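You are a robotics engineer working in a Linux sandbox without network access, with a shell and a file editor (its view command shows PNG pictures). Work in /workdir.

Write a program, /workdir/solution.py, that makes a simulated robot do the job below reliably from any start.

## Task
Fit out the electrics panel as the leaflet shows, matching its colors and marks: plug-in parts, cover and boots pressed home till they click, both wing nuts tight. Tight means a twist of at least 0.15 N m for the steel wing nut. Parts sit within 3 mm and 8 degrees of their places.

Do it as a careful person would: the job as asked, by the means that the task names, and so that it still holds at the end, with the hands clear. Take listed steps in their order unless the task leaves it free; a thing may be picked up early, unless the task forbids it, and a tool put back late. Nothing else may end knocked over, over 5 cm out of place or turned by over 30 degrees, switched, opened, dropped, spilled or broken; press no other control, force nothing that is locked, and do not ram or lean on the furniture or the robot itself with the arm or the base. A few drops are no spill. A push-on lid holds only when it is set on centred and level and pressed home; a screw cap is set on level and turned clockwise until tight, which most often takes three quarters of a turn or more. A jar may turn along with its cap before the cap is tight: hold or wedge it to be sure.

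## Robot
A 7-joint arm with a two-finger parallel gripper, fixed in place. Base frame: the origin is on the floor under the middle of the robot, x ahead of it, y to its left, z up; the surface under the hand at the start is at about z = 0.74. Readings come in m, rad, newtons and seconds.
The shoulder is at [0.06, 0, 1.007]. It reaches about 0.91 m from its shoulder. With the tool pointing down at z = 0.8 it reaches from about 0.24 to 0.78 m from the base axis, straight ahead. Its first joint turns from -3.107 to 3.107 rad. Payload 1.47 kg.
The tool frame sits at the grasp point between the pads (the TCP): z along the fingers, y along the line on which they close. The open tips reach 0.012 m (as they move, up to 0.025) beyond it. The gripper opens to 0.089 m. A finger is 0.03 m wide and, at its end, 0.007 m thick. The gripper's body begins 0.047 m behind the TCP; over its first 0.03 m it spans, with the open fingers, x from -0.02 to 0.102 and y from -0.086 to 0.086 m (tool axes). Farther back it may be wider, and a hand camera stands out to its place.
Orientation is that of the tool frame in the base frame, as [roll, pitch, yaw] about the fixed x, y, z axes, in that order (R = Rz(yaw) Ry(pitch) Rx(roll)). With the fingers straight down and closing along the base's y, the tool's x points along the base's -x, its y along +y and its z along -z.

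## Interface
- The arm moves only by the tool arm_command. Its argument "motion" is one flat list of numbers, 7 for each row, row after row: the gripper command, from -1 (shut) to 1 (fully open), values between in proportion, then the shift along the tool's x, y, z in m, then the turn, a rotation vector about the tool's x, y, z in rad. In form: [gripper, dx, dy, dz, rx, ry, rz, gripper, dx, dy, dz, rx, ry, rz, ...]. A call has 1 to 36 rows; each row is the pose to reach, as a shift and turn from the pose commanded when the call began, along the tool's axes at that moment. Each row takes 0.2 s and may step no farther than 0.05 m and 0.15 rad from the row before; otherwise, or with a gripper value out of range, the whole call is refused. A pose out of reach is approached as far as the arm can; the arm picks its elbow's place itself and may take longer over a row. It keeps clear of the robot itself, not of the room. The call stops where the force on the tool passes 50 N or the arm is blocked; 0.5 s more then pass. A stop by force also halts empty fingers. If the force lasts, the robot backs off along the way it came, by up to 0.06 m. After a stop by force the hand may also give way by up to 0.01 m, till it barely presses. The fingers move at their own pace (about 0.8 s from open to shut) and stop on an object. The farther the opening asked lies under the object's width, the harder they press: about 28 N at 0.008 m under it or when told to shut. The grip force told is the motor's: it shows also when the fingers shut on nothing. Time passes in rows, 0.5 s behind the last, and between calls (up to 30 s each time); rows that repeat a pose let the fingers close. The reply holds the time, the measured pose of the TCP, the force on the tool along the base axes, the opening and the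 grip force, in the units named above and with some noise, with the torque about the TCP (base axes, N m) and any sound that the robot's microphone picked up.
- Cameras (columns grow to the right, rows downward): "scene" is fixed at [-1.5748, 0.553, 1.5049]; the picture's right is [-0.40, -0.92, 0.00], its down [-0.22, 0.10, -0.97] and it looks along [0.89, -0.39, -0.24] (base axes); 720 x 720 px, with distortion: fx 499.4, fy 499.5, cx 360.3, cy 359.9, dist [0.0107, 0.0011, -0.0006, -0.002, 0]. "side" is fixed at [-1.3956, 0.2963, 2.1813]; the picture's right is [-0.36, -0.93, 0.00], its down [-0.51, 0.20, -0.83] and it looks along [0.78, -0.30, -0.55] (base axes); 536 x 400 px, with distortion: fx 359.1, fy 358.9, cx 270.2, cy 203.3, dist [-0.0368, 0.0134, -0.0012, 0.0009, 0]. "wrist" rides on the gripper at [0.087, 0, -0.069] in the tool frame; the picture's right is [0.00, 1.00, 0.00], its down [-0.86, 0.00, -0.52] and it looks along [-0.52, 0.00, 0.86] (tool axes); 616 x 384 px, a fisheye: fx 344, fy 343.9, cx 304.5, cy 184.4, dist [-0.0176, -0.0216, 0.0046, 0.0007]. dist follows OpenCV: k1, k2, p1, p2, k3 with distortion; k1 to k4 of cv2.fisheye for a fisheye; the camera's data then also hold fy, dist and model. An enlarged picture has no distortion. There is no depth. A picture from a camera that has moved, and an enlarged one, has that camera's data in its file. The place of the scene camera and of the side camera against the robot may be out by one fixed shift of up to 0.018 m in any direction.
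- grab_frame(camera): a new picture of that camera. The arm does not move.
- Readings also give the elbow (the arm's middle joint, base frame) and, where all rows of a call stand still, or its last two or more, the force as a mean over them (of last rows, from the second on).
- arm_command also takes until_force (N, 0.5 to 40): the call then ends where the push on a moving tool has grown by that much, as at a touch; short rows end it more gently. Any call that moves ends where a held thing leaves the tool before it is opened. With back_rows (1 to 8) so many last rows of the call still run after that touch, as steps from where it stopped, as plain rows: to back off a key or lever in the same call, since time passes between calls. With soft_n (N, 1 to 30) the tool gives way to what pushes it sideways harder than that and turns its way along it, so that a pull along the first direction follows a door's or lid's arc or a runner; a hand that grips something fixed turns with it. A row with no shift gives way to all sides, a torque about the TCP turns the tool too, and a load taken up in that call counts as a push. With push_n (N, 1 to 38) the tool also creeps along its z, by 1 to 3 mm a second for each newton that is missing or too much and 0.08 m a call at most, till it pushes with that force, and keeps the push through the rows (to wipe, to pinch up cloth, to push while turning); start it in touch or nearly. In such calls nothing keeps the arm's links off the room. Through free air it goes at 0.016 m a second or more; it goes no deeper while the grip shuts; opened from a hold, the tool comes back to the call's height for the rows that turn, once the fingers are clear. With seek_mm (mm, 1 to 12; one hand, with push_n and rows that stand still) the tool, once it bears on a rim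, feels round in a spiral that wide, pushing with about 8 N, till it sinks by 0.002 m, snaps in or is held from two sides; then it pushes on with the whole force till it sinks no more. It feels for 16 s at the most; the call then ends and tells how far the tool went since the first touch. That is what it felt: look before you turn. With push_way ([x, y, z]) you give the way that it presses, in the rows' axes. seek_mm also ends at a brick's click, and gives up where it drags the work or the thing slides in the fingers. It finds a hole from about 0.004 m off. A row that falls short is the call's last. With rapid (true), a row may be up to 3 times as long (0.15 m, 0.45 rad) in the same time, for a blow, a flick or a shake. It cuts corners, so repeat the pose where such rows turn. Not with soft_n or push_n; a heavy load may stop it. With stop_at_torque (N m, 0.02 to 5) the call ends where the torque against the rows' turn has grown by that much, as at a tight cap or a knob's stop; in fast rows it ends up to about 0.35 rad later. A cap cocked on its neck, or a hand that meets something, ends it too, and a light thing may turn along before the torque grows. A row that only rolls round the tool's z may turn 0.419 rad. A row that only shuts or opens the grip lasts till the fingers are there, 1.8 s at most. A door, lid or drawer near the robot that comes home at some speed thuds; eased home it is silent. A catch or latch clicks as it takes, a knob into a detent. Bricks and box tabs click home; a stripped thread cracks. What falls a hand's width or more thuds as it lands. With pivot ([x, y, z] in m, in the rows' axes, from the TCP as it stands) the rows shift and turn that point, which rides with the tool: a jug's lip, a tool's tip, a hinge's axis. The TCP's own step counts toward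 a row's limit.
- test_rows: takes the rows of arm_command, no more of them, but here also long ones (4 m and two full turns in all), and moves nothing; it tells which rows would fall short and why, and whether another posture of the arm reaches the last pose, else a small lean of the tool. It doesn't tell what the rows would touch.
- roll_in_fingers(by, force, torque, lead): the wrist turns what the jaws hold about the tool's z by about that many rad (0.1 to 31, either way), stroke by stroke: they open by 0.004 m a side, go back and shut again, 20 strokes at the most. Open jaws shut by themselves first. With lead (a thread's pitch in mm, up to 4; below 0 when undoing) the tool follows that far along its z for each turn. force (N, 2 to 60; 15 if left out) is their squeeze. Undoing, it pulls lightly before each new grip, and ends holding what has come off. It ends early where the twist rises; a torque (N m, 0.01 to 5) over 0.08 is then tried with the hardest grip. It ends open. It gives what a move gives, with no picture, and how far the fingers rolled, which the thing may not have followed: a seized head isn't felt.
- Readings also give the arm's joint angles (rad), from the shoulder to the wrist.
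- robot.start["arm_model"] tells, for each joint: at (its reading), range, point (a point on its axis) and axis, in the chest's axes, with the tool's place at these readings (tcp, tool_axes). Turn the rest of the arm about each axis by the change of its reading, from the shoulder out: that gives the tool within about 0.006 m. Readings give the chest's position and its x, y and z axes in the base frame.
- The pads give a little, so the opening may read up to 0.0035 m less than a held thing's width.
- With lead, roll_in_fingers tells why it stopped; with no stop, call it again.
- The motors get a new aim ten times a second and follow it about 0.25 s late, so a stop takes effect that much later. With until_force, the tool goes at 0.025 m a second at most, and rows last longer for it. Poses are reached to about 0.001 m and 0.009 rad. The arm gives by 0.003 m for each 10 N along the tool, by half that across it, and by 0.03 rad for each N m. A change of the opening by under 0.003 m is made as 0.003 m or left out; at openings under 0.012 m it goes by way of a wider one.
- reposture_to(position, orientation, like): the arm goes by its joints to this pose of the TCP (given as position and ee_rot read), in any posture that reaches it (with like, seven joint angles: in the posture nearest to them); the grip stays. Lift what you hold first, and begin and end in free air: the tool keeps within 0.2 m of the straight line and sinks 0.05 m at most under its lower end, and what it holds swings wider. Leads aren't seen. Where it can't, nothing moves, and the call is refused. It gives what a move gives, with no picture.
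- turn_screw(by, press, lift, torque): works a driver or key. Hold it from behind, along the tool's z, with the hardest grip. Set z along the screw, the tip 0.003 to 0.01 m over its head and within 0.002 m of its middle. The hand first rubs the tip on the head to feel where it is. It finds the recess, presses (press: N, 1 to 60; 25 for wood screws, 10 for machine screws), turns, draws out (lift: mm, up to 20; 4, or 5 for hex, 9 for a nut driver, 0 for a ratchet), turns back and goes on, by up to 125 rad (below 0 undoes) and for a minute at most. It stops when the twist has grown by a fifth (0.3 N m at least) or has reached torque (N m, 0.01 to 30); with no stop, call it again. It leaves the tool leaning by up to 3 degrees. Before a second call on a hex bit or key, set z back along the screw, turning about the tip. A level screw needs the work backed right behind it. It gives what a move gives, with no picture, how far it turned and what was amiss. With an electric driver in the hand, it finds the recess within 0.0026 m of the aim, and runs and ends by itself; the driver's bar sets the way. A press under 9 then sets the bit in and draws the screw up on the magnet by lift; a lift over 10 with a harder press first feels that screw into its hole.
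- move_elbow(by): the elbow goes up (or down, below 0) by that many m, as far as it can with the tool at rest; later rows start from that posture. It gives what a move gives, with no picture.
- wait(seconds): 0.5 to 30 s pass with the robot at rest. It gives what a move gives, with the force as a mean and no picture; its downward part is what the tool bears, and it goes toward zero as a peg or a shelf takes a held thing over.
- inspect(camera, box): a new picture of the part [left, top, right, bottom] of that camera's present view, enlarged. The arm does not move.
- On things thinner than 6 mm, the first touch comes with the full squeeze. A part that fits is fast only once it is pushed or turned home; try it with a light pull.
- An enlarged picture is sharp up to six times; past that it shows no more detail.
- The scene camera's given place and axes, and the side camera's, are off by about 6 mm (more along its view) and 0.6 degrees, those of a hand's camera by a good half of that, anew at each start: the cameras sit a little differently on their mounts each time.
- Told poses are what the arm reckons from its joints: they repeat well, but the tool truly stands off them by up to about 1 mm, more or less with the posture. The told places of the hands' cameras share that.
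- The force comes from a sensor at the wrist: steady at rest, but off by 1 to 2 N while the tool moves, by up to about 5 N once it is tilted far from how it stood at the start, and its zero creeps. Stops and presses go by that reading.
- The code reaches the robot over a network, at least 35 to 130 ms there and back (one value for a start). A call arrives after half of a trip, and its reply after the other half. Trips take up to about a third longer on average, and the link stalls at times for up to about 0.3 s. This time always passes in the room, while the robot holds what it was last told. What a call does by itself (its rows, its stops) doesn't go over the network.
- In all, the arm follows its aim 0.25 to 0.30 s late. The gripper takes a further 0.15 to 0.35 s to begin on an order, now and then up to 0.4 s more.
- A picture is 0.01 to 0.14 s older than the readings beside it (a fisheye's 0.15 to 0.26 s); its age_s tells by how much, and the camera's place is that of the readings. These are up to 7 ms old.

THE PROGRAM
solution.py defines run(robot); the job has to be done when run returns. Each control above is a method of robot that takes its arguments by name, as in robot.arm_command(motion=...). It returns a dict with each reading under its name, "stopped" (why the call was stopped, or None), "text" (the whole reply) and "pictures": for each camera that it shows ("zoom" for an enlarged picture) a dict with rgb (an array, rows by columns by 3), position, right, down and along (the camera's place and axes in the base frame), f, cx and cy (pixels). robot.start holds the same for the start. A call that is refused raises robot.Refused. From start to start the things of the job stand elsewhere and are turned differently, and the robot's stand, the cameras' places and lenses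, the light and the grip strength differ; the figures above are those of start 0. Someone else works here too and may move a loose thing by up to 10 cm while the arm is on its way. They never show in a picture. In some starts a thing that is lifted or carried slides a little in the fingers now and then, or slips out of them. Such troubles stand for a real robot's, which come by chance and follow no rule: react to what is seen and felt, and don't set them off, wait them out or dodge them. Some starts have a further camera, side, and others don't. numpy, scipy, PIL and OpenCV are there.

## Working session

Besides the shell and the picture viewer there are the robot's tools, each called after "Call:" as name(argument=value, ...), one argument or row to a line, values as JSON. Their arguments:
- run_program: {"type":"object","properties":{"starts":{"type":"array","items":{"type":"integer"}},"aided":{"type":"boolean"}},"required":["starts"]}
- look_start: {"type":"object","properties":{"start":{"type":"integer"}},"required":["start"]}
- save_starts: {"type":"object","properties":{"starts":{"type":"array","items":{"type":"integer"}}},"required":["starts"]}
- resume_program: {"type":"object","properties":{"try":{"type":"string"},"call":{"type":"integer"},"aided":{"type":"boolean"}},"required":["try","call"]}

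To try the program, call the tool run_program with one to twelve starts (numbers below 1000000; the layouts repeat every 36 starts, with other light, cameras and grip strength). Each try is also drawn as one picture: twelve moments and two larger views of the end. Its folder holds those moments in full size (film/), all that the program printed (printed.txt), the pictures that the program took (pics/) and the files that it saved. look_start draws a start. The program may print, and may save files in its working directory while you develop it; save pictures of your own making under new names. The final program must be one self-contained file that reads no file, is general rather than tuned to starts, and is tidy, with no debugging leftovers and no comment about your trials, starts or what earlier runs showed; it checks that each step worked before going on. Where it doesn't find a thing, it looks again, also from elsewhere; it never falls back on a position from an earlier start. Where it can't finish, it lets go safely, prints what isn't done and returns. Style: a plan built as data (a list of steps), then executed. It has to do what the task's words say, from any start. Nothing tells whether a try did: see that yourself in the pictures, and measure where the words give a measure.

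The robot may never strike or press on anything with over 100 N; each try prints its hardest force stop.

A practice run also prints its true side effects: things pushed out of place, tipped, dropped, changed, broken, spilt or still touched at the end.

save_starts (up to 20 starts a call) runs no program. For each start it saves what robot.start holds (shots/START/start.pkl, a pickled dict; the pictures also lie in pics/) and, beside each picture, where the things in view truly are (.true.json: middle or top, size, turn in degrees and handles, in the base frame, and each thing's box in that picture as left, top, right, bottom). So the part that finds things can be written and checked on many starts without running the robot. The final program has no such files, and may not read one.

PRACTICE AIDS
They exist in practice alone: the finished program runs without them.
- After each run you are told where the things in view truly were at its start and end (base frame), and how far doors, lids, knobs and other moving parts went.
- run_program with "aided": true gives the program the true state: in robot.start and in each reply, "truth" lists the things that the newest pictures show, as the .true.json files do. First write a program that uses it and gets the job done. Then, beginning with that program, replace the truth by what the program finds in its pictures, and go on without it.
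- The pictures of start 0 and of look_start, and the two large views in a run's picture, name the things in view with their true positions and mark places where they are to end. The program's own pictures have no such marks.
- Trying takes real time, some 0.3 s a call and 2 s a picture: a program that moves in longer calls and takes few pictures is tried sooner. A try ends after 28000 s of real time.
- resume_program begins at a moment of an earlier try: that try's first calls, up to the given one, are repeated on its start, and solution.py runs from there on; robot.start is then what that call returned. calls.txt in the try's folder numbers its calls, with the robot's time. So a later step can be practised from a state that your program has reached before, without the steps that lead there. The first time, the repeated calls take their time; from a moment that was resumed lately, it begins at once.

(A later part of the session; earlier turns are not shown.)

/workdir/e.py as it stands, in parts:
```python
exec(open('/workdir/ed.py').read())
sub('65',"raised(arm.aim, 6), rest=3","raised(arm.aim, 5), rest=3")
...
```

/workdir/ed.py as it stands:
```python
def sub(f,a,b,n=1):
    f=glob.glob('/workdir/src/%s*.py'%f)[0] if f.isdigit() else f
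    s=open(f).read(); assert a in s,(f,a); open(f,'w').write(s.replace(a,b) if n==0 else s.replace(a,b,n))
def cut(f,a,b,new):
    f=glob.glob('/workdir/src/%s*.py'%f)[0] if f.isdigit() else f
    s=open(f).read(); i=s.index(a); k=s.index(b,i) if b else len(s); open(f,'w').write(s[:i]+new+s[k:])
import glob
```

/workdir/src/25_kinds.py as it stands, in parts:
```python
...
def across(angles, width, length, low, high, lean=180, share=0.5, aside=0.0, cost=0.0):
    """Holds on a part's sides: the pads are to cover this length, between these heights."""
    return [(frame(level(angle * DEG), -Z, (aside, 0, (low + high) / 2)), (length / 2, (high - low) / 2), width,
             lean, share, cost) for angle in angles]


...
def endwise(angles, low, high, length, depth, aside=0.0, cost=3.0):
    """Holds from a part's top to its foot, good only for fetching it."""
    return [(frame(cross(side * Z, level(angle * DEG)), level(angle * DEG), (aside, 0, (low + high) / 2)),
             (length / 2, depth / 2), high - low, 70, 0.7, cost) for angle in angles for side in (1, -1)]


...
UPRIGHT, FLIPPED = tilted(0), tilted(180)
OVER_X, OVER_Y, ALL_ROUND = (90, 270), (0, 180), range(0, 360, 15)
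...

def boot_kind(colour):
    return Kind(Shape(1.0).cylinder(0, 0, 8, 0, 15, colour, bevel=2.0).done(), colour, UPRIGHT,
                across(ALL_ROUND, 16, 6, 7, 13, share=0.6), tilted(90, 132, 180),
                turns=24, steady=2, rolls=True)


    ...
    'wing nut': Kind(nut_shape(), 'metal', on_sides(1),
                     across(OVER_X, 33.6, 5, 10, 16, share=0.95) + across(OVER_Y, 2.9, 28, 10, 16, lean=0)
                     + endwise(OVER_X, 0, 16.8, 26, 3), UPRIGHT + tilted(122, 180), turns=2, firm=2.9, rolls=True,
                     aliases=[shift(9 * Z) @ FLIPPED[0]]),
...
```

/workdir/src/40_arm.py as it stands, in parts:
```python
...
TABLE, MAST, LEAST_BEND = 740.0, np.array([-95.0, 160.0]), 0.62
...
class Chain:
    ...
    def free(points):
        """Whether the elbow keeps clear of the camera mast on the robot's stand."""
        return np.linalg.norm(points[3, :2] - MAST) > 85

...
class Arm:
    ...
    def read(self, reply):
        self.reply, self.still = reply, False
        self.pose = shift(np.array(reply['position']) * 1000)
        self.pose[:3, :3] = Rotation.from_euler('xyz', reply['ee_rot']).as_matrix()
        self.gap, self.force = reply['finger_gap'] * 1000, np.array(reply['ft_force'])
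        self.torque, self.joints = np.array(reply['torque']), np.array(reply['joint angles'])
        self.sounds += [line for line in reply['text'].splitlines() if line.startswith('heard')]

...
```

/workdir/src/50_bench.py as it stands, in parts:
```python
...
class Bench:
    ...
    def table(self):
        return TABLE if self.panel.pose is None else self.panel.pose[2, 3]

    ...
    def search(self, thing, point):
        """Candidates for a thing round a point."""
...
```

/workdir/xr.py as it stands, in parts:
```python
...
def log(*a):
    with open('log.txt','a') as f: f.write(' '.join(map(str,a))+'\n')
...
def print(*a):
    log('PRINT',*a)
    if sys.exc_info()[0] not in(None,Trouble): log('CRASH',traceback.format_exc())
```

```bash
cd /workdir; python3 - <<'E'
exec(open('/workdir/ed.py').read())
sub('40','''        """Whether the elbow keeps clear of the camera mast on the robot's stand."""
        return np.linalg.norm(points[3, :2] - MAST) > 85''','''        """Whether the elbow keeps clear of the camera mast on the robot's stand, and the wrist of the things on the table."""
        return np.linalg.norm(points[3, :2] - MAST) > 85 and points[5, 2] > TABLE + 150''')
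sub('25','''                     across(OVER_X, 33.6, 5, 10, 16, share=0.95) + across(OVER_Y, 2.9, 28, 10, 16, lean=0)
                     + endwise(OVER_X, 0, 16.8, 26, 3), UPRIGHT''','''                     wing_holds(), UPRIGHT''')
sub('25','''def boot_kind(''','''def wing_holds():
    """Holds on the faces of a nut's wings and on their tips, also where the nut has rolled onto one of them."""
    holds = across(OVER_Y, 2.9, 28, 10, 16, lean=0) + across(OVER_X, 33.6, 5, 10, 16, share=0.95)
    for roll, length in ((8, 9), (16, 11)):
        holds += across(np.add.outer(OVER_X, (roll, -roll)).ravel(), 33.2, length, 10, 16, share=0.95, cost=0.6)
    return holds


def boot_kind(''')
E
grep -n "wing nut" -A3 src/25_kinds.py; for s in 121 125 134 136 138; do echo "== $s"; grep -n -B9 -A3 "passed its limit" runs/050_start$s/log.txt | sed -E 's/ +/ /g; s/\[ /[/g' | cut -c1-190; done
```

```text
133:    'wing nut': Kind(nut_shape(), 'metal', on_sides(1),
134-                     wing_holds(), UPRIGHT + tilted(122, 180), turns=2, firm=2.9, rolls=True,
135-                     aliases=[shift(9 * Z) @ FLIPPED[0]]),
136-    'red boot': boot_kind('red'),
== 121
1214- #1377 t1918 arm2 p[38.2 66.3 133. ] F[-2.3 -4.3 8.3] M[0.06 0.28 0.07] g16.1 
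1215- #1378 t1919 arm2 p[38.2 66.2 132.9] F[-2.3 -4.2 11. ] M[0.07 0.27 0.07] g16.1 
1216- #1379 t1920 arm2 p[38.3 66.3 132.6] F[-2.6 -4.5 14.1] M[0.13 0.28 0.08] g16.1 
1217- #1380 t1921 arm2 p[38.7 66.6 131.8] F[-3.4 -4.3 17.2] M[0.06 0.3 0.08] g16.1 
1218- #1381 t1922 arm2 p[38.7 66.6 131.6] F[-3.3 -4.9 19.4] M[0.13 0.3 0.07] g16.1 
1219- #1382 t1923 arm2 p[38.5 66.5 130.9] F[-2.9 -4.6 22.2] M[0.14 0.32 0.07] g16.1 
1220- #1383 t1924 arm2 p[38.5 66.5 130.5] F[-2.4 -4.4 24.6] M[0.16 0.39 0.08] g16.4 
1221- #1384 t1925 arm2 p[38.6 66.6 130.4] F[-2.5 -3.9 26.8] M[0.14 0.37 0.08] g16.4 
1222- #1385 t1926 arm2 p[38.8 66.8 129.9] F[-3.5 -5.3 29.7] M[0.15 0.45 0.09] g16.4 
1223: #1386 t1927 arm2 p[37.1 65.7 121.7] F[0.1 -0.6 0.5] M[0.09 0.06 0.04] g15.7 stopped in row 2: the force on the tool passed its limit at 82 N (the readings are from after the stop) 
1224- #1388 t1929 arm1 p[38. 66. 121.3] F[-0.5 -1.3 3. ] M[0.07 0.15 0.05] g15.7 
1225- #1389 t1930 arm2 p[38.1 65.8 121.3] F[0.4 -0.7 2.6] M[0.09 0.1 0.04] g22.7 
1226- #1390 t1931 arm3 p[37.7 66.6 155.8] F[0.3 -0.6 -0.3] M[0.09 0.07 0.02] g22.7 
== 125
223- #265 t393 arm2 p[-6.4 -33.9 82.2] F[-1.1 -1.1 4.1] M[-0.06 0.08 0. ] g0.0 
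224- #266 t394 arm2 p[-5.5 -33.9 82. ] F[-2.1 -2. 9. ] M[-0.11 0.13 -0.01] g0.0 
225- #267 t395 arm2 p[-5.8 -33.9 81.5] F[-2.7 -2.3 11.1] M[-0.13 0.2 0. ] g0.0 
226- #268 t396 arm2 p[-6.2 -34. 80. ] F[-3. -2.8 13.3] M[-0.22 0.19 0. ] g0.0 
227- #269 t397 arm2 p[-6.2 -34.2 79.7] F[-3.7 -3.6 16.7] M[-0.26 0.19 0. ] g0.0 
228- #270 t398 arm2 p[-6.3 -34. 79.2] F[-4.5 -4.5 20. ] M[-0.26 0.28 -0.01] g0.0 
229- #271 t399 arm2 p[-6.4 -34.2 78.9] F[-5. -4.6 23.2] M[-0.27 0.29 0. ] g0.0 
230- #272 t400 arm2 p[-6.7 -34.6 78.3] F[-5.2 -4.1 25.7] M[-0.28 0.29 0. ] g0.0 
231- #273 t401 arm2 p[-7. -34.4 77.9] F[-4.5 -4. 28.1] M[-0.22 0.26 0. ] g0.0 
232: #274 t402 arm2 p[-7.3 -33.8 74.4] F[-0.3 -0.3 1.6] M[-0.05 0.03 -0.01] g0.0 stopped in row 2: the force on the tool passed its limit at 51 N (the readings are from after the stop) heard
233- #276 t404 arm1 p[-6. -33.5 74.4] F[-0.3 -0.2 0.4] M[-0.01 -0.01 0. ] g0.0 
234- #277 t405 arm2 p[-5.9 -34.4 109.8] F[-0.1 0. 0.3] M[0. -0.01 -0.01] g0.0 
235-press(relay) -> True cpu0.1
--
1210- #1389 t2078 arm5 {'until_force': 8} p[39.5 64.9 133.7] F[0.5 -0.4 0.4] M[-0.03 0.12 -0.01] g16.0 stopped in row 5: FORCE 
1211-lower() -> 4.19 cpu0.0
1212- #1391 t2080 arm2 p[39.8 64.9 133.9] F[-0.1 -1.5 3.3] M[-0.04 0.19 0. ] g16.0 
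1213- #1392 t2081 arm2 p[39.8 64.9 133.8] F[-1.5 -3.6 8. ] M[-0.1 0.29 0.04] g16.0 
1214- #1393 t2082 arm2 p[39.7 64.8 133.8] F[-1.3 -3.1 10.1] M[-0.04 0.28 0.03] g16.0 
1215- #1394 t2083 arm2 p[39.9 65. 133.3] F[-2. -3.9 13.1] M[-0.06 0.35 0.04] g16.0 
1216- #1395 t2084 arm2 p[40.1 64.9 132.4] F[-1.5 -3.2 14.5] M[-0.06 0.33 0.04] g16.0 
1217- #1396 t2085 arm2 p[40.2 64.8 132.2] F[-1.7 -3.3 17. ] M[0.01 0.37 0.03] g16.0 
1218- #1397 t2086 arm2 p[40.2 64.6 131.6] F[-1.6 -4.7 20. ] M[-0.06 0.39 0.05] g16.0 
1219: #1398 t2087 arm2 p[39.4 64.2 128.5] F[-0.2 -1.6 2.1] M[0.01 0.14 0.01] g16.0 stopped in row 2: the force on the tool passed its limit at 62 N (the readings are from after the stop) 
1220- #1400 t2089 arm1 p[39.8 64.3 128.5] F[0.8 -0.4 2.7] M[0.01 0.16 -0.01] g16.0 
1221- #1401 t2091 arm2 p[39.9 64.7 127. ] F[0.5 0. -0.2] M[-0.02 0.09 0. ] g22.8 
1222- #1402 t2092 arm3 p[40. 64.7 162.7] F[0.9 0.1 0. ] M[-0.03 0.15 -0.01] g22.8 
== 134
271- #295 t464 arm1 p[-5.2 -33.8 90.8] F[-0.3 0.4 -0.8] M[-0.05 -0.06 0. ] g0.0 
272- #296 t466 arm8 {'until_force': 4} p[-5.8 -34.3 82.1] F[0.1 0.5 -0.6] M[-0.06 0. 0.01] g0.0 stopped in row 6: FORCE 
273- #298 t468 arm2 p[-5.6 -34.4 82. ] F[-0.8 -0.1 2.8] M[-0.1 0.07 0.01] g0.0 
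274- #299 t469 arm2 p[-4.9 -34.4 81.4] F[-2.1 -0.9 6.9] M[-0.14 0.14 0. ] g0.0 
275- #300 t470 arm2 p[-5.5 -34.2 80.9] F[-2.4 -1.6 8.8] M[-0.21 0.16 0. ] g0.0 
276- #301 t471 arm2 p[-5.5 -34.5 80.2] F[-3. -2.4 12.3] M[-0.22 0.23 0.01] g0.0 
277- #302 t472 arm2 p[-5.7 -34.7 79.7] F[-3.2 -2.1 14.8] M[-0.23 0.27 0. ] g0.0 
278- #303 t473 arm2 p[-5.7 -34.9 78.8] F[-4.4 -2.5 17.8] M[-0.29 0.31 0. ] g0.0 
279- #304 t474 arm2 p[-5.9 -34.7 78.4] F[-4.4 -2.7 20.8] M[-0.27 0.27 0. ] g0.0 
280: #305 t475 arm2 p[-6.3 -33.8 75. ] F[-0.1 -0.1 0.6] M[-0.05 0.01 0. ] g0.0 stopped in row 2: the force on the tool passed its limit at 50 N (the readings are from after the stop) heard: 
281- #307 t477 arm1 p[-6. -33.9 75. ] F[0.1 0.2 -0.4] M[-0.04 0. 0. ] g0.0 
282- #308 t478 arm2 p[-5.4 -34.1 109. ] F[0.3 0.4 -0.8] M[-0.05 0.02 -0.01] g0.0 
283-press(relay) -> True cpu0.1
== 136
207- #243 t376 arm8 {'until_force': 4} p[-6.2 10.4 82.1] F[0. -0.3 0.5] M[0.03 0. -0.02] g0.0 stopped in row 6: FORCE 
208- #245 t378 arm2 p[-5.9 10.4 82.1] F[-1. -1. 3.7] M[-0.01 0.05 -0.02] g0.0 
209- #246 t379 arm2 p[-5.7 10.7 81.9] F[-1.3 -2.2 7.2] M[-0.1 0.11 -0.02] g0.0 
210- #247 t380 arm2 p[-5.4 10.5 80.9] F[-1.8 -1.7 8.8] M[-0.16 0.16 -0.01] g0.0 
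211- #248 t381 arm2 p[-5.9 10.7 80.1] F[-2.9 -3.3 12.9] M[-0.18 0.19 -0.03] g0.0 
212- #249 t382 arm2 p[-5.8 10.6 79.7] F[-4.2 -3.9 16.6] M[-0.25 0.27 -0.03] g0.0 
213- #250 t383 arm2 p[-5.9 10.2 79.1] F[-4.2 -4. 19.5] M[-0.22 0.29 -0.02] g0.0 
214- #251 t384 arm2 p[-6.2 10.4 78.7] F[-3.8 -3.7 22.4] M[-0.23 0.28 -0.02] g0.0 
215- #252 t385 arm2 p[-6.1 10.4 78.4] F[-4.2 -4.1 24. ] M[-0.24 0.3 -0.02] g0.0 
216: #253 t386 arm2 p[-6.5 10.7 74.3] F[0.4 0. 0.3] M[0. 0.04 -0.02] g0.0 stopped in row 2: the force on the tool passed its limit at 50 N (the readings are from after the stop) heard: snap
217- #255 t388 arm1 p[-5.7 11.1 74.4] F[0.1 -0.1 0.2] M[0. 0.01 -0.04] g0.0 
218- #256 t389 arm2 p[-6.3 11.1 109.8] F[0. -0.2 0.3] M[0.02 0. -0.02] g0.0 
219-press(relay) -> True cpu0.1
== 138
251- #285 t460 arm8 {'until_force': 4} p[-6. -34.7 82.6] F[-0.5 0. 0.8] M[-0.04 -0.02 0.01] g0.0 stopped in row 6: FORCE 
252- #287 t462 arm2 p[-5.7 -34.7 82.7] F[-1.6 -0.5 3.8] M[-0.09 0.02 0.01] g0.0 
253- #288 t463 arm2 p[-5.7 -34.7 82.2] F[-2.4 -1.5 8.1] M[-0.16 0.06 0.01] g0.0 
254- #289 t464 arm2 p[-5.7 -35.4 80.7] F[-3.2 -1.8 10.6] M[-0.17 0.15 0. ] g0.0 
255- #290 t465 arm2 p[-5.6 -35.3 80.4] F[-3.9 -2.8 14.3] M[-0.21 0.23 0. ] g0.0 
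256- #291 t466 arm2 p[-5.7 -35.6 80.4] F[-4.3 -2.4 17.2] M[-0.23 0.21 0.01] g0.0 
257- #292 t467 arm2 p[-5.7 -35.6 79.5] F[-5.1 -3.1 20.5] M[-0.26 0.31 0. ] g0.0 
258- #293 t468 arm2 p[-5.9 -35.4 79.1] F[-4.9 -3.4 23.7] M[-0.25 0.29 0. ] g0.0 
259- #294 t469 arm2 p[-6.4 -35.5 78.8] F[-4.8 -3.1 26.3] M[-0.25 0.31 0.01] g0.0 
260: #295 t470 arm2 p[-6.7 -34.8 75.2] F[-0.4 0.6 0.3] M[-0.1 -0.08 -0.01] g0.0 stopped in row 2: the force on the tool passed its limit at 50 N (the readings are from after the stop) heard:
261- #297 t472 arm1 p[-5.5 -34.4 75. ] F[-0.4 0.4 0.1] M[-0.07 -0.06 0. ] g0.0 
262- #298 t473 arm2 p[-6.4 -34.2 109.6] F[-0.5 0.2 0.2] M[-0.04 -0.07 0. ] g0.0 
263-press(relay) -> True cpu0.1
```

```bash
cd /workdir; cat > t59.py <<'E'
import glob,re,numpy as np,collections
R=collections.defaultdict(list)
for d in sorted(glob.glob('runs/049_*')+glob.glob('runs/050_*')):
    L=[re.sub(' +',' ',l).replace('[ ','[') for l in open(d+'/log.txt')]; name=None; prev=None; run=[]
    for l in L:
        m=re.match(r'(?:examine|take)\((.*?)\)',l)
        if m and m.group(1)!='rack': name=m.group(1).split()[-1]
        m=re.match(r" #(\d+) t\d+ (\S+) .*? ?\bp\[(?=[-\d])(.*?)\] F\[(.*?)\].* g([\d.]+)(.*)",l)
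        if not m: continue
        p=np.array(m.group(3).split(),float); F=np.array(m.group(4).split(),float); g=float(m.group(5)); rest=m.group(6)
        if prev is not None and ((prev[1][2]>9 and F[2]<prev[1][2]-6) or 'snap' in rest):
            lim=re.search(r'limit at (\d+)',rest)
            R[name,'held' if g>1 else 'press'].append('%s:%.0fN/%.1f%s%s'%(d[-3:],prev[1][2],prev[0][2]-p[2],'' if 'snap' in rest else '(no snap)', '!'+lim.group(1) if lim else ''))
        prev=p,F
for k,v in R.items(): print(k,' '.join(v),'\n')
E
python3 t59.py
```

```text
('unit', 'press') 101:13N/0.9 101:16N/-0.1(no snap) 102:24N/1.0 102:27N/-0.2(no snap) t72:23N/0.7 t72:26N/-0.1(no snap) t77:18N/0.6 t77:19N/0.3(no snap) t83:16N/0.8 t83:18N/0.0(no snap) t84:13N/1.3 t84:17N/-0.1(no snap) t93:17N/1.0 t93:18N/-0.1(no snap) t97:18N/0.9 t97:20N/-0.1(no snap) 113:24N/1.0 113:25N/-0.2(no snap) 119:22N/0.8 119:24N/-0.1(no snap) 121:25N/0.9 121:28N/-0.1(no snap) 125:18N/0.9 125:19N/-0.1(no snap) 129:20N/0.9 129:22N/-0.1(no snap) 132:27N/0.9 132:29N/-0.3(no snap) 134:13N/1.2 134:16N/-0.1(no snap) 136:23N/1.0 136:25N/-0.1(no snap) 138:14N/1.1 138:17N/0.0(no snap) 

('relay', 'press') 101:22N/4.1 101:18N/0.0(no snap) 101:22N/3.7 101:18N/-0.1(no snap) 101:29N/3.5!50 102:15N/1.4 102:16N/-0.1(no snap) 102:22N/3.8 102:20N/-0.1(no snap) 102:26N/3.9 102:23N/-0.1(no snap) t72:28N/3.6!50 t72:26N/3.7 t72:23N/-0.1(no snap) t72:26N/4.3 t72:21N/0.0(no snap) t77:25N/3.8 t77:22N/0.0(no snap) t77:21N/3.8 t77:18N/-0.2(no snap) t77:23N/4.0 t77:21N/-0.1(no snap) t83:28N/3.6 t83:26N/-0.1(no snap) t83:26N/3.7!50 t83:25N/4.2 t83:23N/-0.1(no snap) t84:20N/3.6 t84:18N/-0.1(no snap) t84:22N/3.9 t84:19N/-0.1(no snap) t84:25N/3.6 t84:22N/0.2(no snap) t93:20N/4.1 t93:19N/0.0(no snap) t93:26N/3.8 t93:23N/-0.1(no snap) t93:21N/3.9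 t93:17N/-0.1(no snap) t97:22N/3.7 t97:20N/-0.1(no snap) t97:23N/3.9 t97:19N/0.0(no snap) t97:19N/3.3 t97:17N/-0.1(no snap) 113:22N/3.9 113:18N/-0.1(no snap) 113:22N/3.8 113:18N/0.0(no snap) 113:27N/4.0 113:23N/-0.1(no snap) 119:21N/4.0 119:18N/-0.1(no snap) 119:19N/3.7 119:18N/-0.1(no snap) 119:22N/3.5 119:20N/-0.1(no snap) 121:21N/3.9 121:16N/-0.1(no snap) 121:24N/3.4 121:19N/0.0(no snap) 121:26N/4.1 121:22N/-0.1(no snap) 125:24N/3.6 125:21N/0.0(no snap) 125:28N/3.5!51 125:26N/3.9 125:22N/-0.1(no snap) 129:20N/3.9 129:18N/0.1(no snap) 129:26N/4.0 129:23N/-0.1(no snap) 129:21N/3.8 129:19N/-0.1(no snap) 132:24N/3.6 132:21N/-0.1(no snap) 132:21N/4.0 132:17N/-0.3(no snap) 132:19N/3.7 132:16N/-0.1(no snap) 134:25N/3.7 134:21N/0.0(no snap) 134:21N/3.4!50 134:21N/3.6 134:18N/-0.2(no snap) 136:24N/4.1!50 136:22N/4.0 136:19N/-0.1(no snap) 136:20N/3.9 136:18N/-0.2(no snap) 138:26N/4.4 138:24N/-0.1(no snap) 138:26N/3.6!50 138:26N/3.6 138:24N/-0.1(no snap) 

('flasher', 'press') 101:25N/1.2 101:27N/-0.2(no snap) 102:15N/0.6 102:19N/-0.1(no snap) t72:23N/0.9 t72:25N/-0.1(no snap) t77:13N/1.1 t77:17N/-0.2(no snap) t83:23N/1.0 t83:26N/-0.3(no snap) t84:23N/0.8 t84:24N/0.0(no snap) t93:21N/1.0 t93:24N/0.0(no snap) t97:16N/1.0 t97:19N/-0.1(no snap) 113:24N/1.0 113:26N/-0.1(no snap) 119:26N/0.7 119:28N/0.0(no snap) 121:26N/1.0 121:30N/-0.2(no snap) 125:20N/0.9 125:22N/-0.1(no snap) 129:28N/1.0 129:30N/-0.1(no snap) 132:30N/0.8 132:32N/-0.1(no snap) 134:20N/1.2 134:24N/-0.1(no snap) 136:28N/0.9 136:30N/-0.1(no snap) 138:19N/0.9 138:22N/-0.1(no snap) 

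('fuse', 'held') 101:16N/1.8 101:15N/1.4(no snap) 101:15N/2.5 101:14N/0.4(no snap) 101:22N/3.5 101:18N/0.0(no snap) 101:20N/2.9 101:19N/0.0(no snap) 101:22N/3.2 101:18N/0.0(no snap) 101:31N/5.1 101:22N/0.0(no snap) t72:21N/2.8 t72:20N/0.0(no snap) t72:22N/3.3 t72:19N/0.1(no snap) t72:21N/3.2 t72:19N/0.0(no snap) t72:21N/3.4 t72:18N/0.0(no snap) t72:30N/4.5 t72:22N/0.0(no snap) t72:17N/3.3 t72:15N/0.0(no snap) t77:17N/2.6 t77:16N/0.0(no snap) t77:24N/4.9 t77:18N/0.0(no snap) t77:25N/4.7 t77:19N/0.0(no snap) t77:19N/4.6 t77:15N/0.0(no snap) t77:22N/3.6 t77:20N/0.0(no snap) t83:22N/4.7 t83:19N/0.0(no snap) t83:31N/5.1 t83:26N/0.0(no snap) t83:20N/4.8 t83:14N/0.1(no snap) t83:26N/4.8 t83:20N/0.0(no snap) t83:26N/5.1 t83:21N/0.0(no snap) t83:21N/2.9 t83:18N/0.7(no snap) t84:25N/2.9 t84:21N/0.0(no snap) t84:18N/2.9 t84:15N/0.6(no snap) t84:16N/2.8 t84:16N/0.0(no snap) t84:28N/3.2 t84:27N/0.0(no snap) t84:20N/4.6 t84:15N/0.0(no snap) t84:20N/3.4 t84:18N/0.0(no snap) t93:20N/3.8 t93:18N/0.0(no snap) t93:25N/5.0 t93:16N/0.0(no snap) t93:17N/3.2 t93:13N/0.2(no snap) t93:19N/1.7 t93:17N/0.0(no snap) t93:20N/3.2 t93:18N/0.0(no snap) t93:17N/3.7 t93:14N/0.0(no snap) t97:16N/2.6 t97:16N/0.0(no snap) t97:27N/5.0 t97:20N/0.0(no snap) t97:20N/4.0 t97:15N/0.4(no snap) t97:25N/4.5 t97:20N/0.0(no snap) t97:22N/5.3 t97:14N/0.1(no snap) t97:19N/2.9 t97:16N/1.1(no snap) 113:20N/3.9 113:15N/0.6(no snap) 113:29N/5.1 113:22N/0.0(no snap) 113:24N/3.3 113:23N/0.0(no snap) 113:22N/4.4 113:17N/0.0(no snap) 113:27N/3.1 113:25N/0.0(no snap) 113:32N/3.2 113:28N/0.0(no snap) 119:29N/2.9 119:24N/0.0(no snap) 119:28N/4.8 119:21N/0.0(no snap) 119:23N/4.4 119:18N/0.0(no snap) 119:22N/3.7 119:18N/0.1(no snap) 119:14N/1.4 119:12N/0.0(no snap) 119:22N/3.5 119:21N/0.0(no snap) 121:20N/3.5 121:17N/0.0(no snap) 121:20N/3.3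 121:17N/0.1(no snap) 121:20N/3.4 121:17N/0.0(no snap) 121:14N/1.3 121:13N/0.0(no snap) 121:19N/3.7 121:16N/0.1(no snap) 121:26N/4.7 121:19N/0.1(no snap) 125:20N/4.6 125:15N/0.0(no snap) 125:21N/3.4 125:20N/0.1(no snap) 125:23N/3.2 125:20N/0.0(no snap) 125:30N/4.9 125:25N/0.0(no snap) 125:18N/3.9 125:15N/0.0(no snap) 125:18N/3.7 125:16N/0.0(no snap) 129:25N/5.1 129:17N/0.0(no snap) 129:20N/3.1 129:18N/0.0(no snap) 132:26N/4.7 132:19N/0.0(no snap) 132:21N/3.9 132:20N/0.0(no snap) 132:18N/3.5 132:15N/0.0(no snap) 132:21N/3.2 132:19N/0.0(no snap) 132:22N/3.4 132:21N/0.1(no snap) 132:25N/3.3 132:23N/0.0(no snap) 134:24N/3.5 134:20N/0.0(no snap) 134:24N/3.3 134:23N/0.0(no snap) 134:22N/3.6 134:19N/0.0(no snap) 134:21N/3.3 134:18N/0.1(no snap) 134:21N/3.2 134:18N/0.1(no snap) 134:23N/3.0 134:22N/0.0(no snap) 136:24N/4.8 136:19N/0.0(no snap) 136:20N/4.1 136:15N/0.7(no snap) 136:28N/3.3 136:26N/0.0(no snap) 136:24N/3.2 136:22N/0.0(no snap) 136:18N/3.0 136:14N/0.1(no snap) 136:20N/3.7 136:20N/0.0(no snap) 138:24N/4.8 138:16N/0.0(no snap) 138:31N/5.2 138:24N/0.0(no snap) 138:26N/4.7 138:21N/0.0(no snap) 138:27N/4.9 138:20N/0.0(no snap) 138:22N/2.7 138:19N/0.0(no snap) 138:20N/4.3 138:15N/0.2(no snap) 

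('cover', 'press') 101:44N/-0.8(no snap) 101:11N/1.0 101:14N/-0.3(no snap) t72:9N/0.8 t72:12N/0.0(no snap) t84:20N/1.1 t84:24N/-0.4(no snap) t93:24N/0.7 t93:26N/-0.5(no snap) 113:13N/1.0 113:15N/-0.5(no snap) 119:20N/1.0 119:22N/-0.4(no snap) 121:17N/0.9 121:22N/-0.5(no snap) 125:16N/1.0 125:21N/-0.3(no snap) 132:21N/0.8 132:25N/-0.4(no snap) 134:24N/0.8 134:26N/-0.5(no snap) 136:13N/1.0 136:16N/-0.4(no snap) 138:21N/0.6 138:26N/-0.4(no snap) 

('boot', 'held') 101:21N/3.0 101:20N/0.0(no snap) t84:22N/-0.1(no snap) t84:10N/-0.2(no snap) t93:22N/2.8 t93:22N/0.0(no snap) t93:22N/-0.1(no snap) 113:14N/6.5 121:30N/8.2(no snap)!82 121:12N/-0.1(no snap) 125:20N/3.1(no snap)!62 125:20N/1.2 125:21N/0.0(no snap) 132:14N/5.9 132:10N/0.0(no snap) 132:21N/9.9(no snap) 132:1N/-0.1 134:18N/1.0 134:19N/0.0(no snap) 134:16N/0.9 134:18N/0.0(no snap) 138:22N/-0.2(no snap) 138:15N/5.2(no snap) 

('boot', 'press') 101:15N/0.4 101:18N/-0.1(no snap) t84:28N/0.9 t84:29N/-0.4(no snap) t84:22N/0.6 t84:23N/-0.1(no snap) t93:23N/0.9 t93:26N/-0.4(no snap) 113:11N/1.0 113:12N/-0.1(no snap) 121:14N/0.6 121:17N/-0.3(no snap) 121:21N/0.6 121:22N/-0.3(no snap) 125:12N/0.6 125:17N/0.0(no snap) 138:24N/0.8 138:28N/-0.4(no snap) 138:20N/0.8 138:22N/-0.3(no snap) 
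```

```bash
cd /workdir; for d in runs/049_start{101,84,93} runs/050_start{113,121,125,132,134,138}; do echo "$(basename $d) $(sed -n '/after step 21 /,$p' $d/log.txt | grep -E '^(lower|bring|press|PRINT)' | sed -E 's/ +/ /g; s/\[ /[/g; s/bring.*TRUE/| TRUE/; s/ cpu.*//; s/lower\(\) ->//' | tr '\n' ' ')"; done; sed -n '/after step 21 /,/after step 22/p' runs/050_start121/log.txt | sed -E 's/ +/ /g; s/\[ /[/g' | sed -n '/^bring/,$p' | cut -c1-120
```

```text
049_start101 | TRUE[-0.2 -1.8 0.3] tilt0  0.83 | TRUE[0.4 -1.3 1.1] tilt0  4.84 press(black boot) -> True 
049_start84 | TRUE[0.2 -0.1 -0.7] tilt0  0.43 press(red boot) -> True PRINT trying again: the black boot is not where it was | TRUE[-1.2 0.2 1.3] tilt0  3.98 press(black boot) -> True 
049_start93 | TRUE[0.6 -0.8 -0.3] tilt0  0.57 | TRUE[0.2 -1.2 -0.7] tilt0  0.87 press(black boot) -> True 
050_start113 | TRUE[0.7 -1.1 -1.1] tilt0  6.35 press(red boot) -> True | TRUE[1. -1.1 -0.6] tilt0  5.10 
050_start121 | TRUE[-1.1 1.2 0.2] tilt0  5.27 press(red boot) -> True | TRUE[-1. 0.8 0.4] tilt0  4.94 press(black boot) -> True 
050_start125 | TRUE[-0.3 0.8 1.4] tilt1  4.19 press(red boot) -> True | TRUE[1. -1.4 -0.5] tilt0  1.66 
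050_start132 | TRUE[-1.2 0.9 -1. ] tilt0  4.82 | TRUE[-1.4 1.1 -0.9] tilt0  6.06 
050_start134 | TRUE[-0.9 1.4 0.1] tilt0  0.97 | TRUE[-0.7 -1.1 -0.4] tilt0  0.57 
050_start138 | TRUE[-0.3 0.6 1. ] tilt0  0.23 press(red boot) -> True | TRUE[-0.7 0.3 -0.1] tilt0  6.61 press(black boot) -> True 
bring() -> p[37.8 75.8 97.3] r[0. -0.1 104.9] in-hand change p[-0. -0. -0.] r[-0. -0. -0.] TRUE[-1.1 1.2 0.2] tilt0 cpu0
 #1373 t1913 arm1 p[37.5 67.6 138.7] F[0. -0.9 -0.5] M[0.13 0.01 0.05] g16.1 
 #1374 t1915 arm5 {'until_force': 8} p[37.8 66.1 132.6] F[0.3 -1.4 0. ] M[0.16 0.09 0.04] g16.1 stopped in row 5: FORCE 
lower() -> 5.27 cpu0.0
 #1376 t1917 arm2 p[38.2 66.3 133. ] F[-0.7 -2.2 3.4] M[0.11 0.16 0.05] g16.1 
 #1377 t1918 arm2 p[38.2 66.3 133. ] F[-2.3 -4.3 8.3] M[0.06 0.28 0.07] g16.1 
 #1378 t1919 arm2 p[38.2 66.2 132.9] F[-2.3 -4.2 11. ] M[0.07 0.27 0.07] g16.1 
 #1379 t1920 arm2 p[38.3 66.3 132.6] F[-2.6 -4.5 14.1] M[0.13 0.28 0.08] g16.1 
 #1380 t1921 arm2 p[38.7 66.6 131.8] F[-3.4 -4.3 17.2] M[0.06 0.3 0.08] g16.1 
 #1381 t1922 arm2 p[38.7 66.6 131.6] F[-3.3 -4.9 19.4] M[0.13 0.3 0.07] g16.1 
 #1382 t1923 arm2 p[38.5 66.5 130.9] F[-2.9 -4.6 22.2] M[0.14 0.32 0.07] g16.1 
 #1383 t1924 arm2 p[38.5 66.5 130.5] F[-2.4 -4.4 24.6] M[0.16 0.39 0.08] g16.4 
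 #1384 t1925 arm2 p[38.6 66.6 130.4] F[-2.5 -3.9 26.8] M[0.14 0.37 0.08] g16.4 
 #1385 t1926 arm2 p[38.8 66.8 129.9] F[-3.5 -5.3 29.7] M[0.15 0.45 0.09] g16.4 
 #1386 t1927 arm2 p[37.1 65.7 121.7] F[0.1 -0.6 0.5] M[0.09 0.06 0.04] g15.7 stopped in row 2: the force on the tool pas
 #1388 t1929 arm1 p[38. 66. 121.3] F[-0.5 -1.3 3. ] M[0.07 0.15 0.05] g15.7 
 #1389 t1930 arm2 p[38.1 65.8 121.3] F[0.4 -0.7 2.6] M[0.09 0.1 0.04] g22.7 
 #1390 t1931 arm3 p[37.7 66.6 155.8] F[0.3 -0.6 -0.3] M[0.09 0.07 0.02] g22.7 
 #1391 t1933 arm2 p[37.6 66.6 156.1] F[0.3 -1. -0.6] M[0.15 0.06 0.02] g0.0 
 #1392 t1938 rep p[37.8 75.7 159.6] F[0. -0.6 -0.1] M[0.09 0.02 0.03] g0.0 
 #1393 t1938 arm1 p[38.1 76. 151.8] F[0.4 -0.5 -0.2] M[0.08 0.08 0.03] g0.0 
 #1394 t1940 arm8 {'until_force': 4} p[37.6 75.7 136.9] F[0.2 -0.9 0.6] M[0.12 0.08 0.04] g0.0 stopped in row 8: FORCE 
 #1396 t1942 arm2 p[37.9 75.8 136.8] F[-0.6 -1.7 3.1] M[0.11 0.08 0.04] g0.0 
 #1397 t1944 arm2 p[38.1 75.9 136.6] F[-2.4 -3.6 8.3] M[0. 0.12 0.04] g0.0 
 #1398 t1944 arm2 p[37.9 75.9 136.5] F[-2.2 -3.6 11.2] M[0.01 0.15 0.04] g0.0 
 #1399 t1946 arm2 p[38.4 76.1 136.1] F[-2.9 -4.6 13.6] M[0.04 0.15 0.04] g0.0 
 #1400 t1946 arm2 p[37.5 75.9 135.5] F[-3.3 -5.5 17.4] M[-0.03 0.23 0.04] g0.0 heard: snap
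 #1402 t1948 arm1 p[37.5 75.9 135.8] F[0.5 -1.1 0.9] M[0.12 0.12 0.03] g0.0 
 #1403 t1949 arm2 p[37.9 75.9 170.1] F[0.1 -1. 0.1] M[0.13 0.05 0.04] g0.0 
press(red boot) -> True cpu0.1
=== snapshot 1403 after step 22 red boot t 1949 real 1694 cpu 124 MB 333
```

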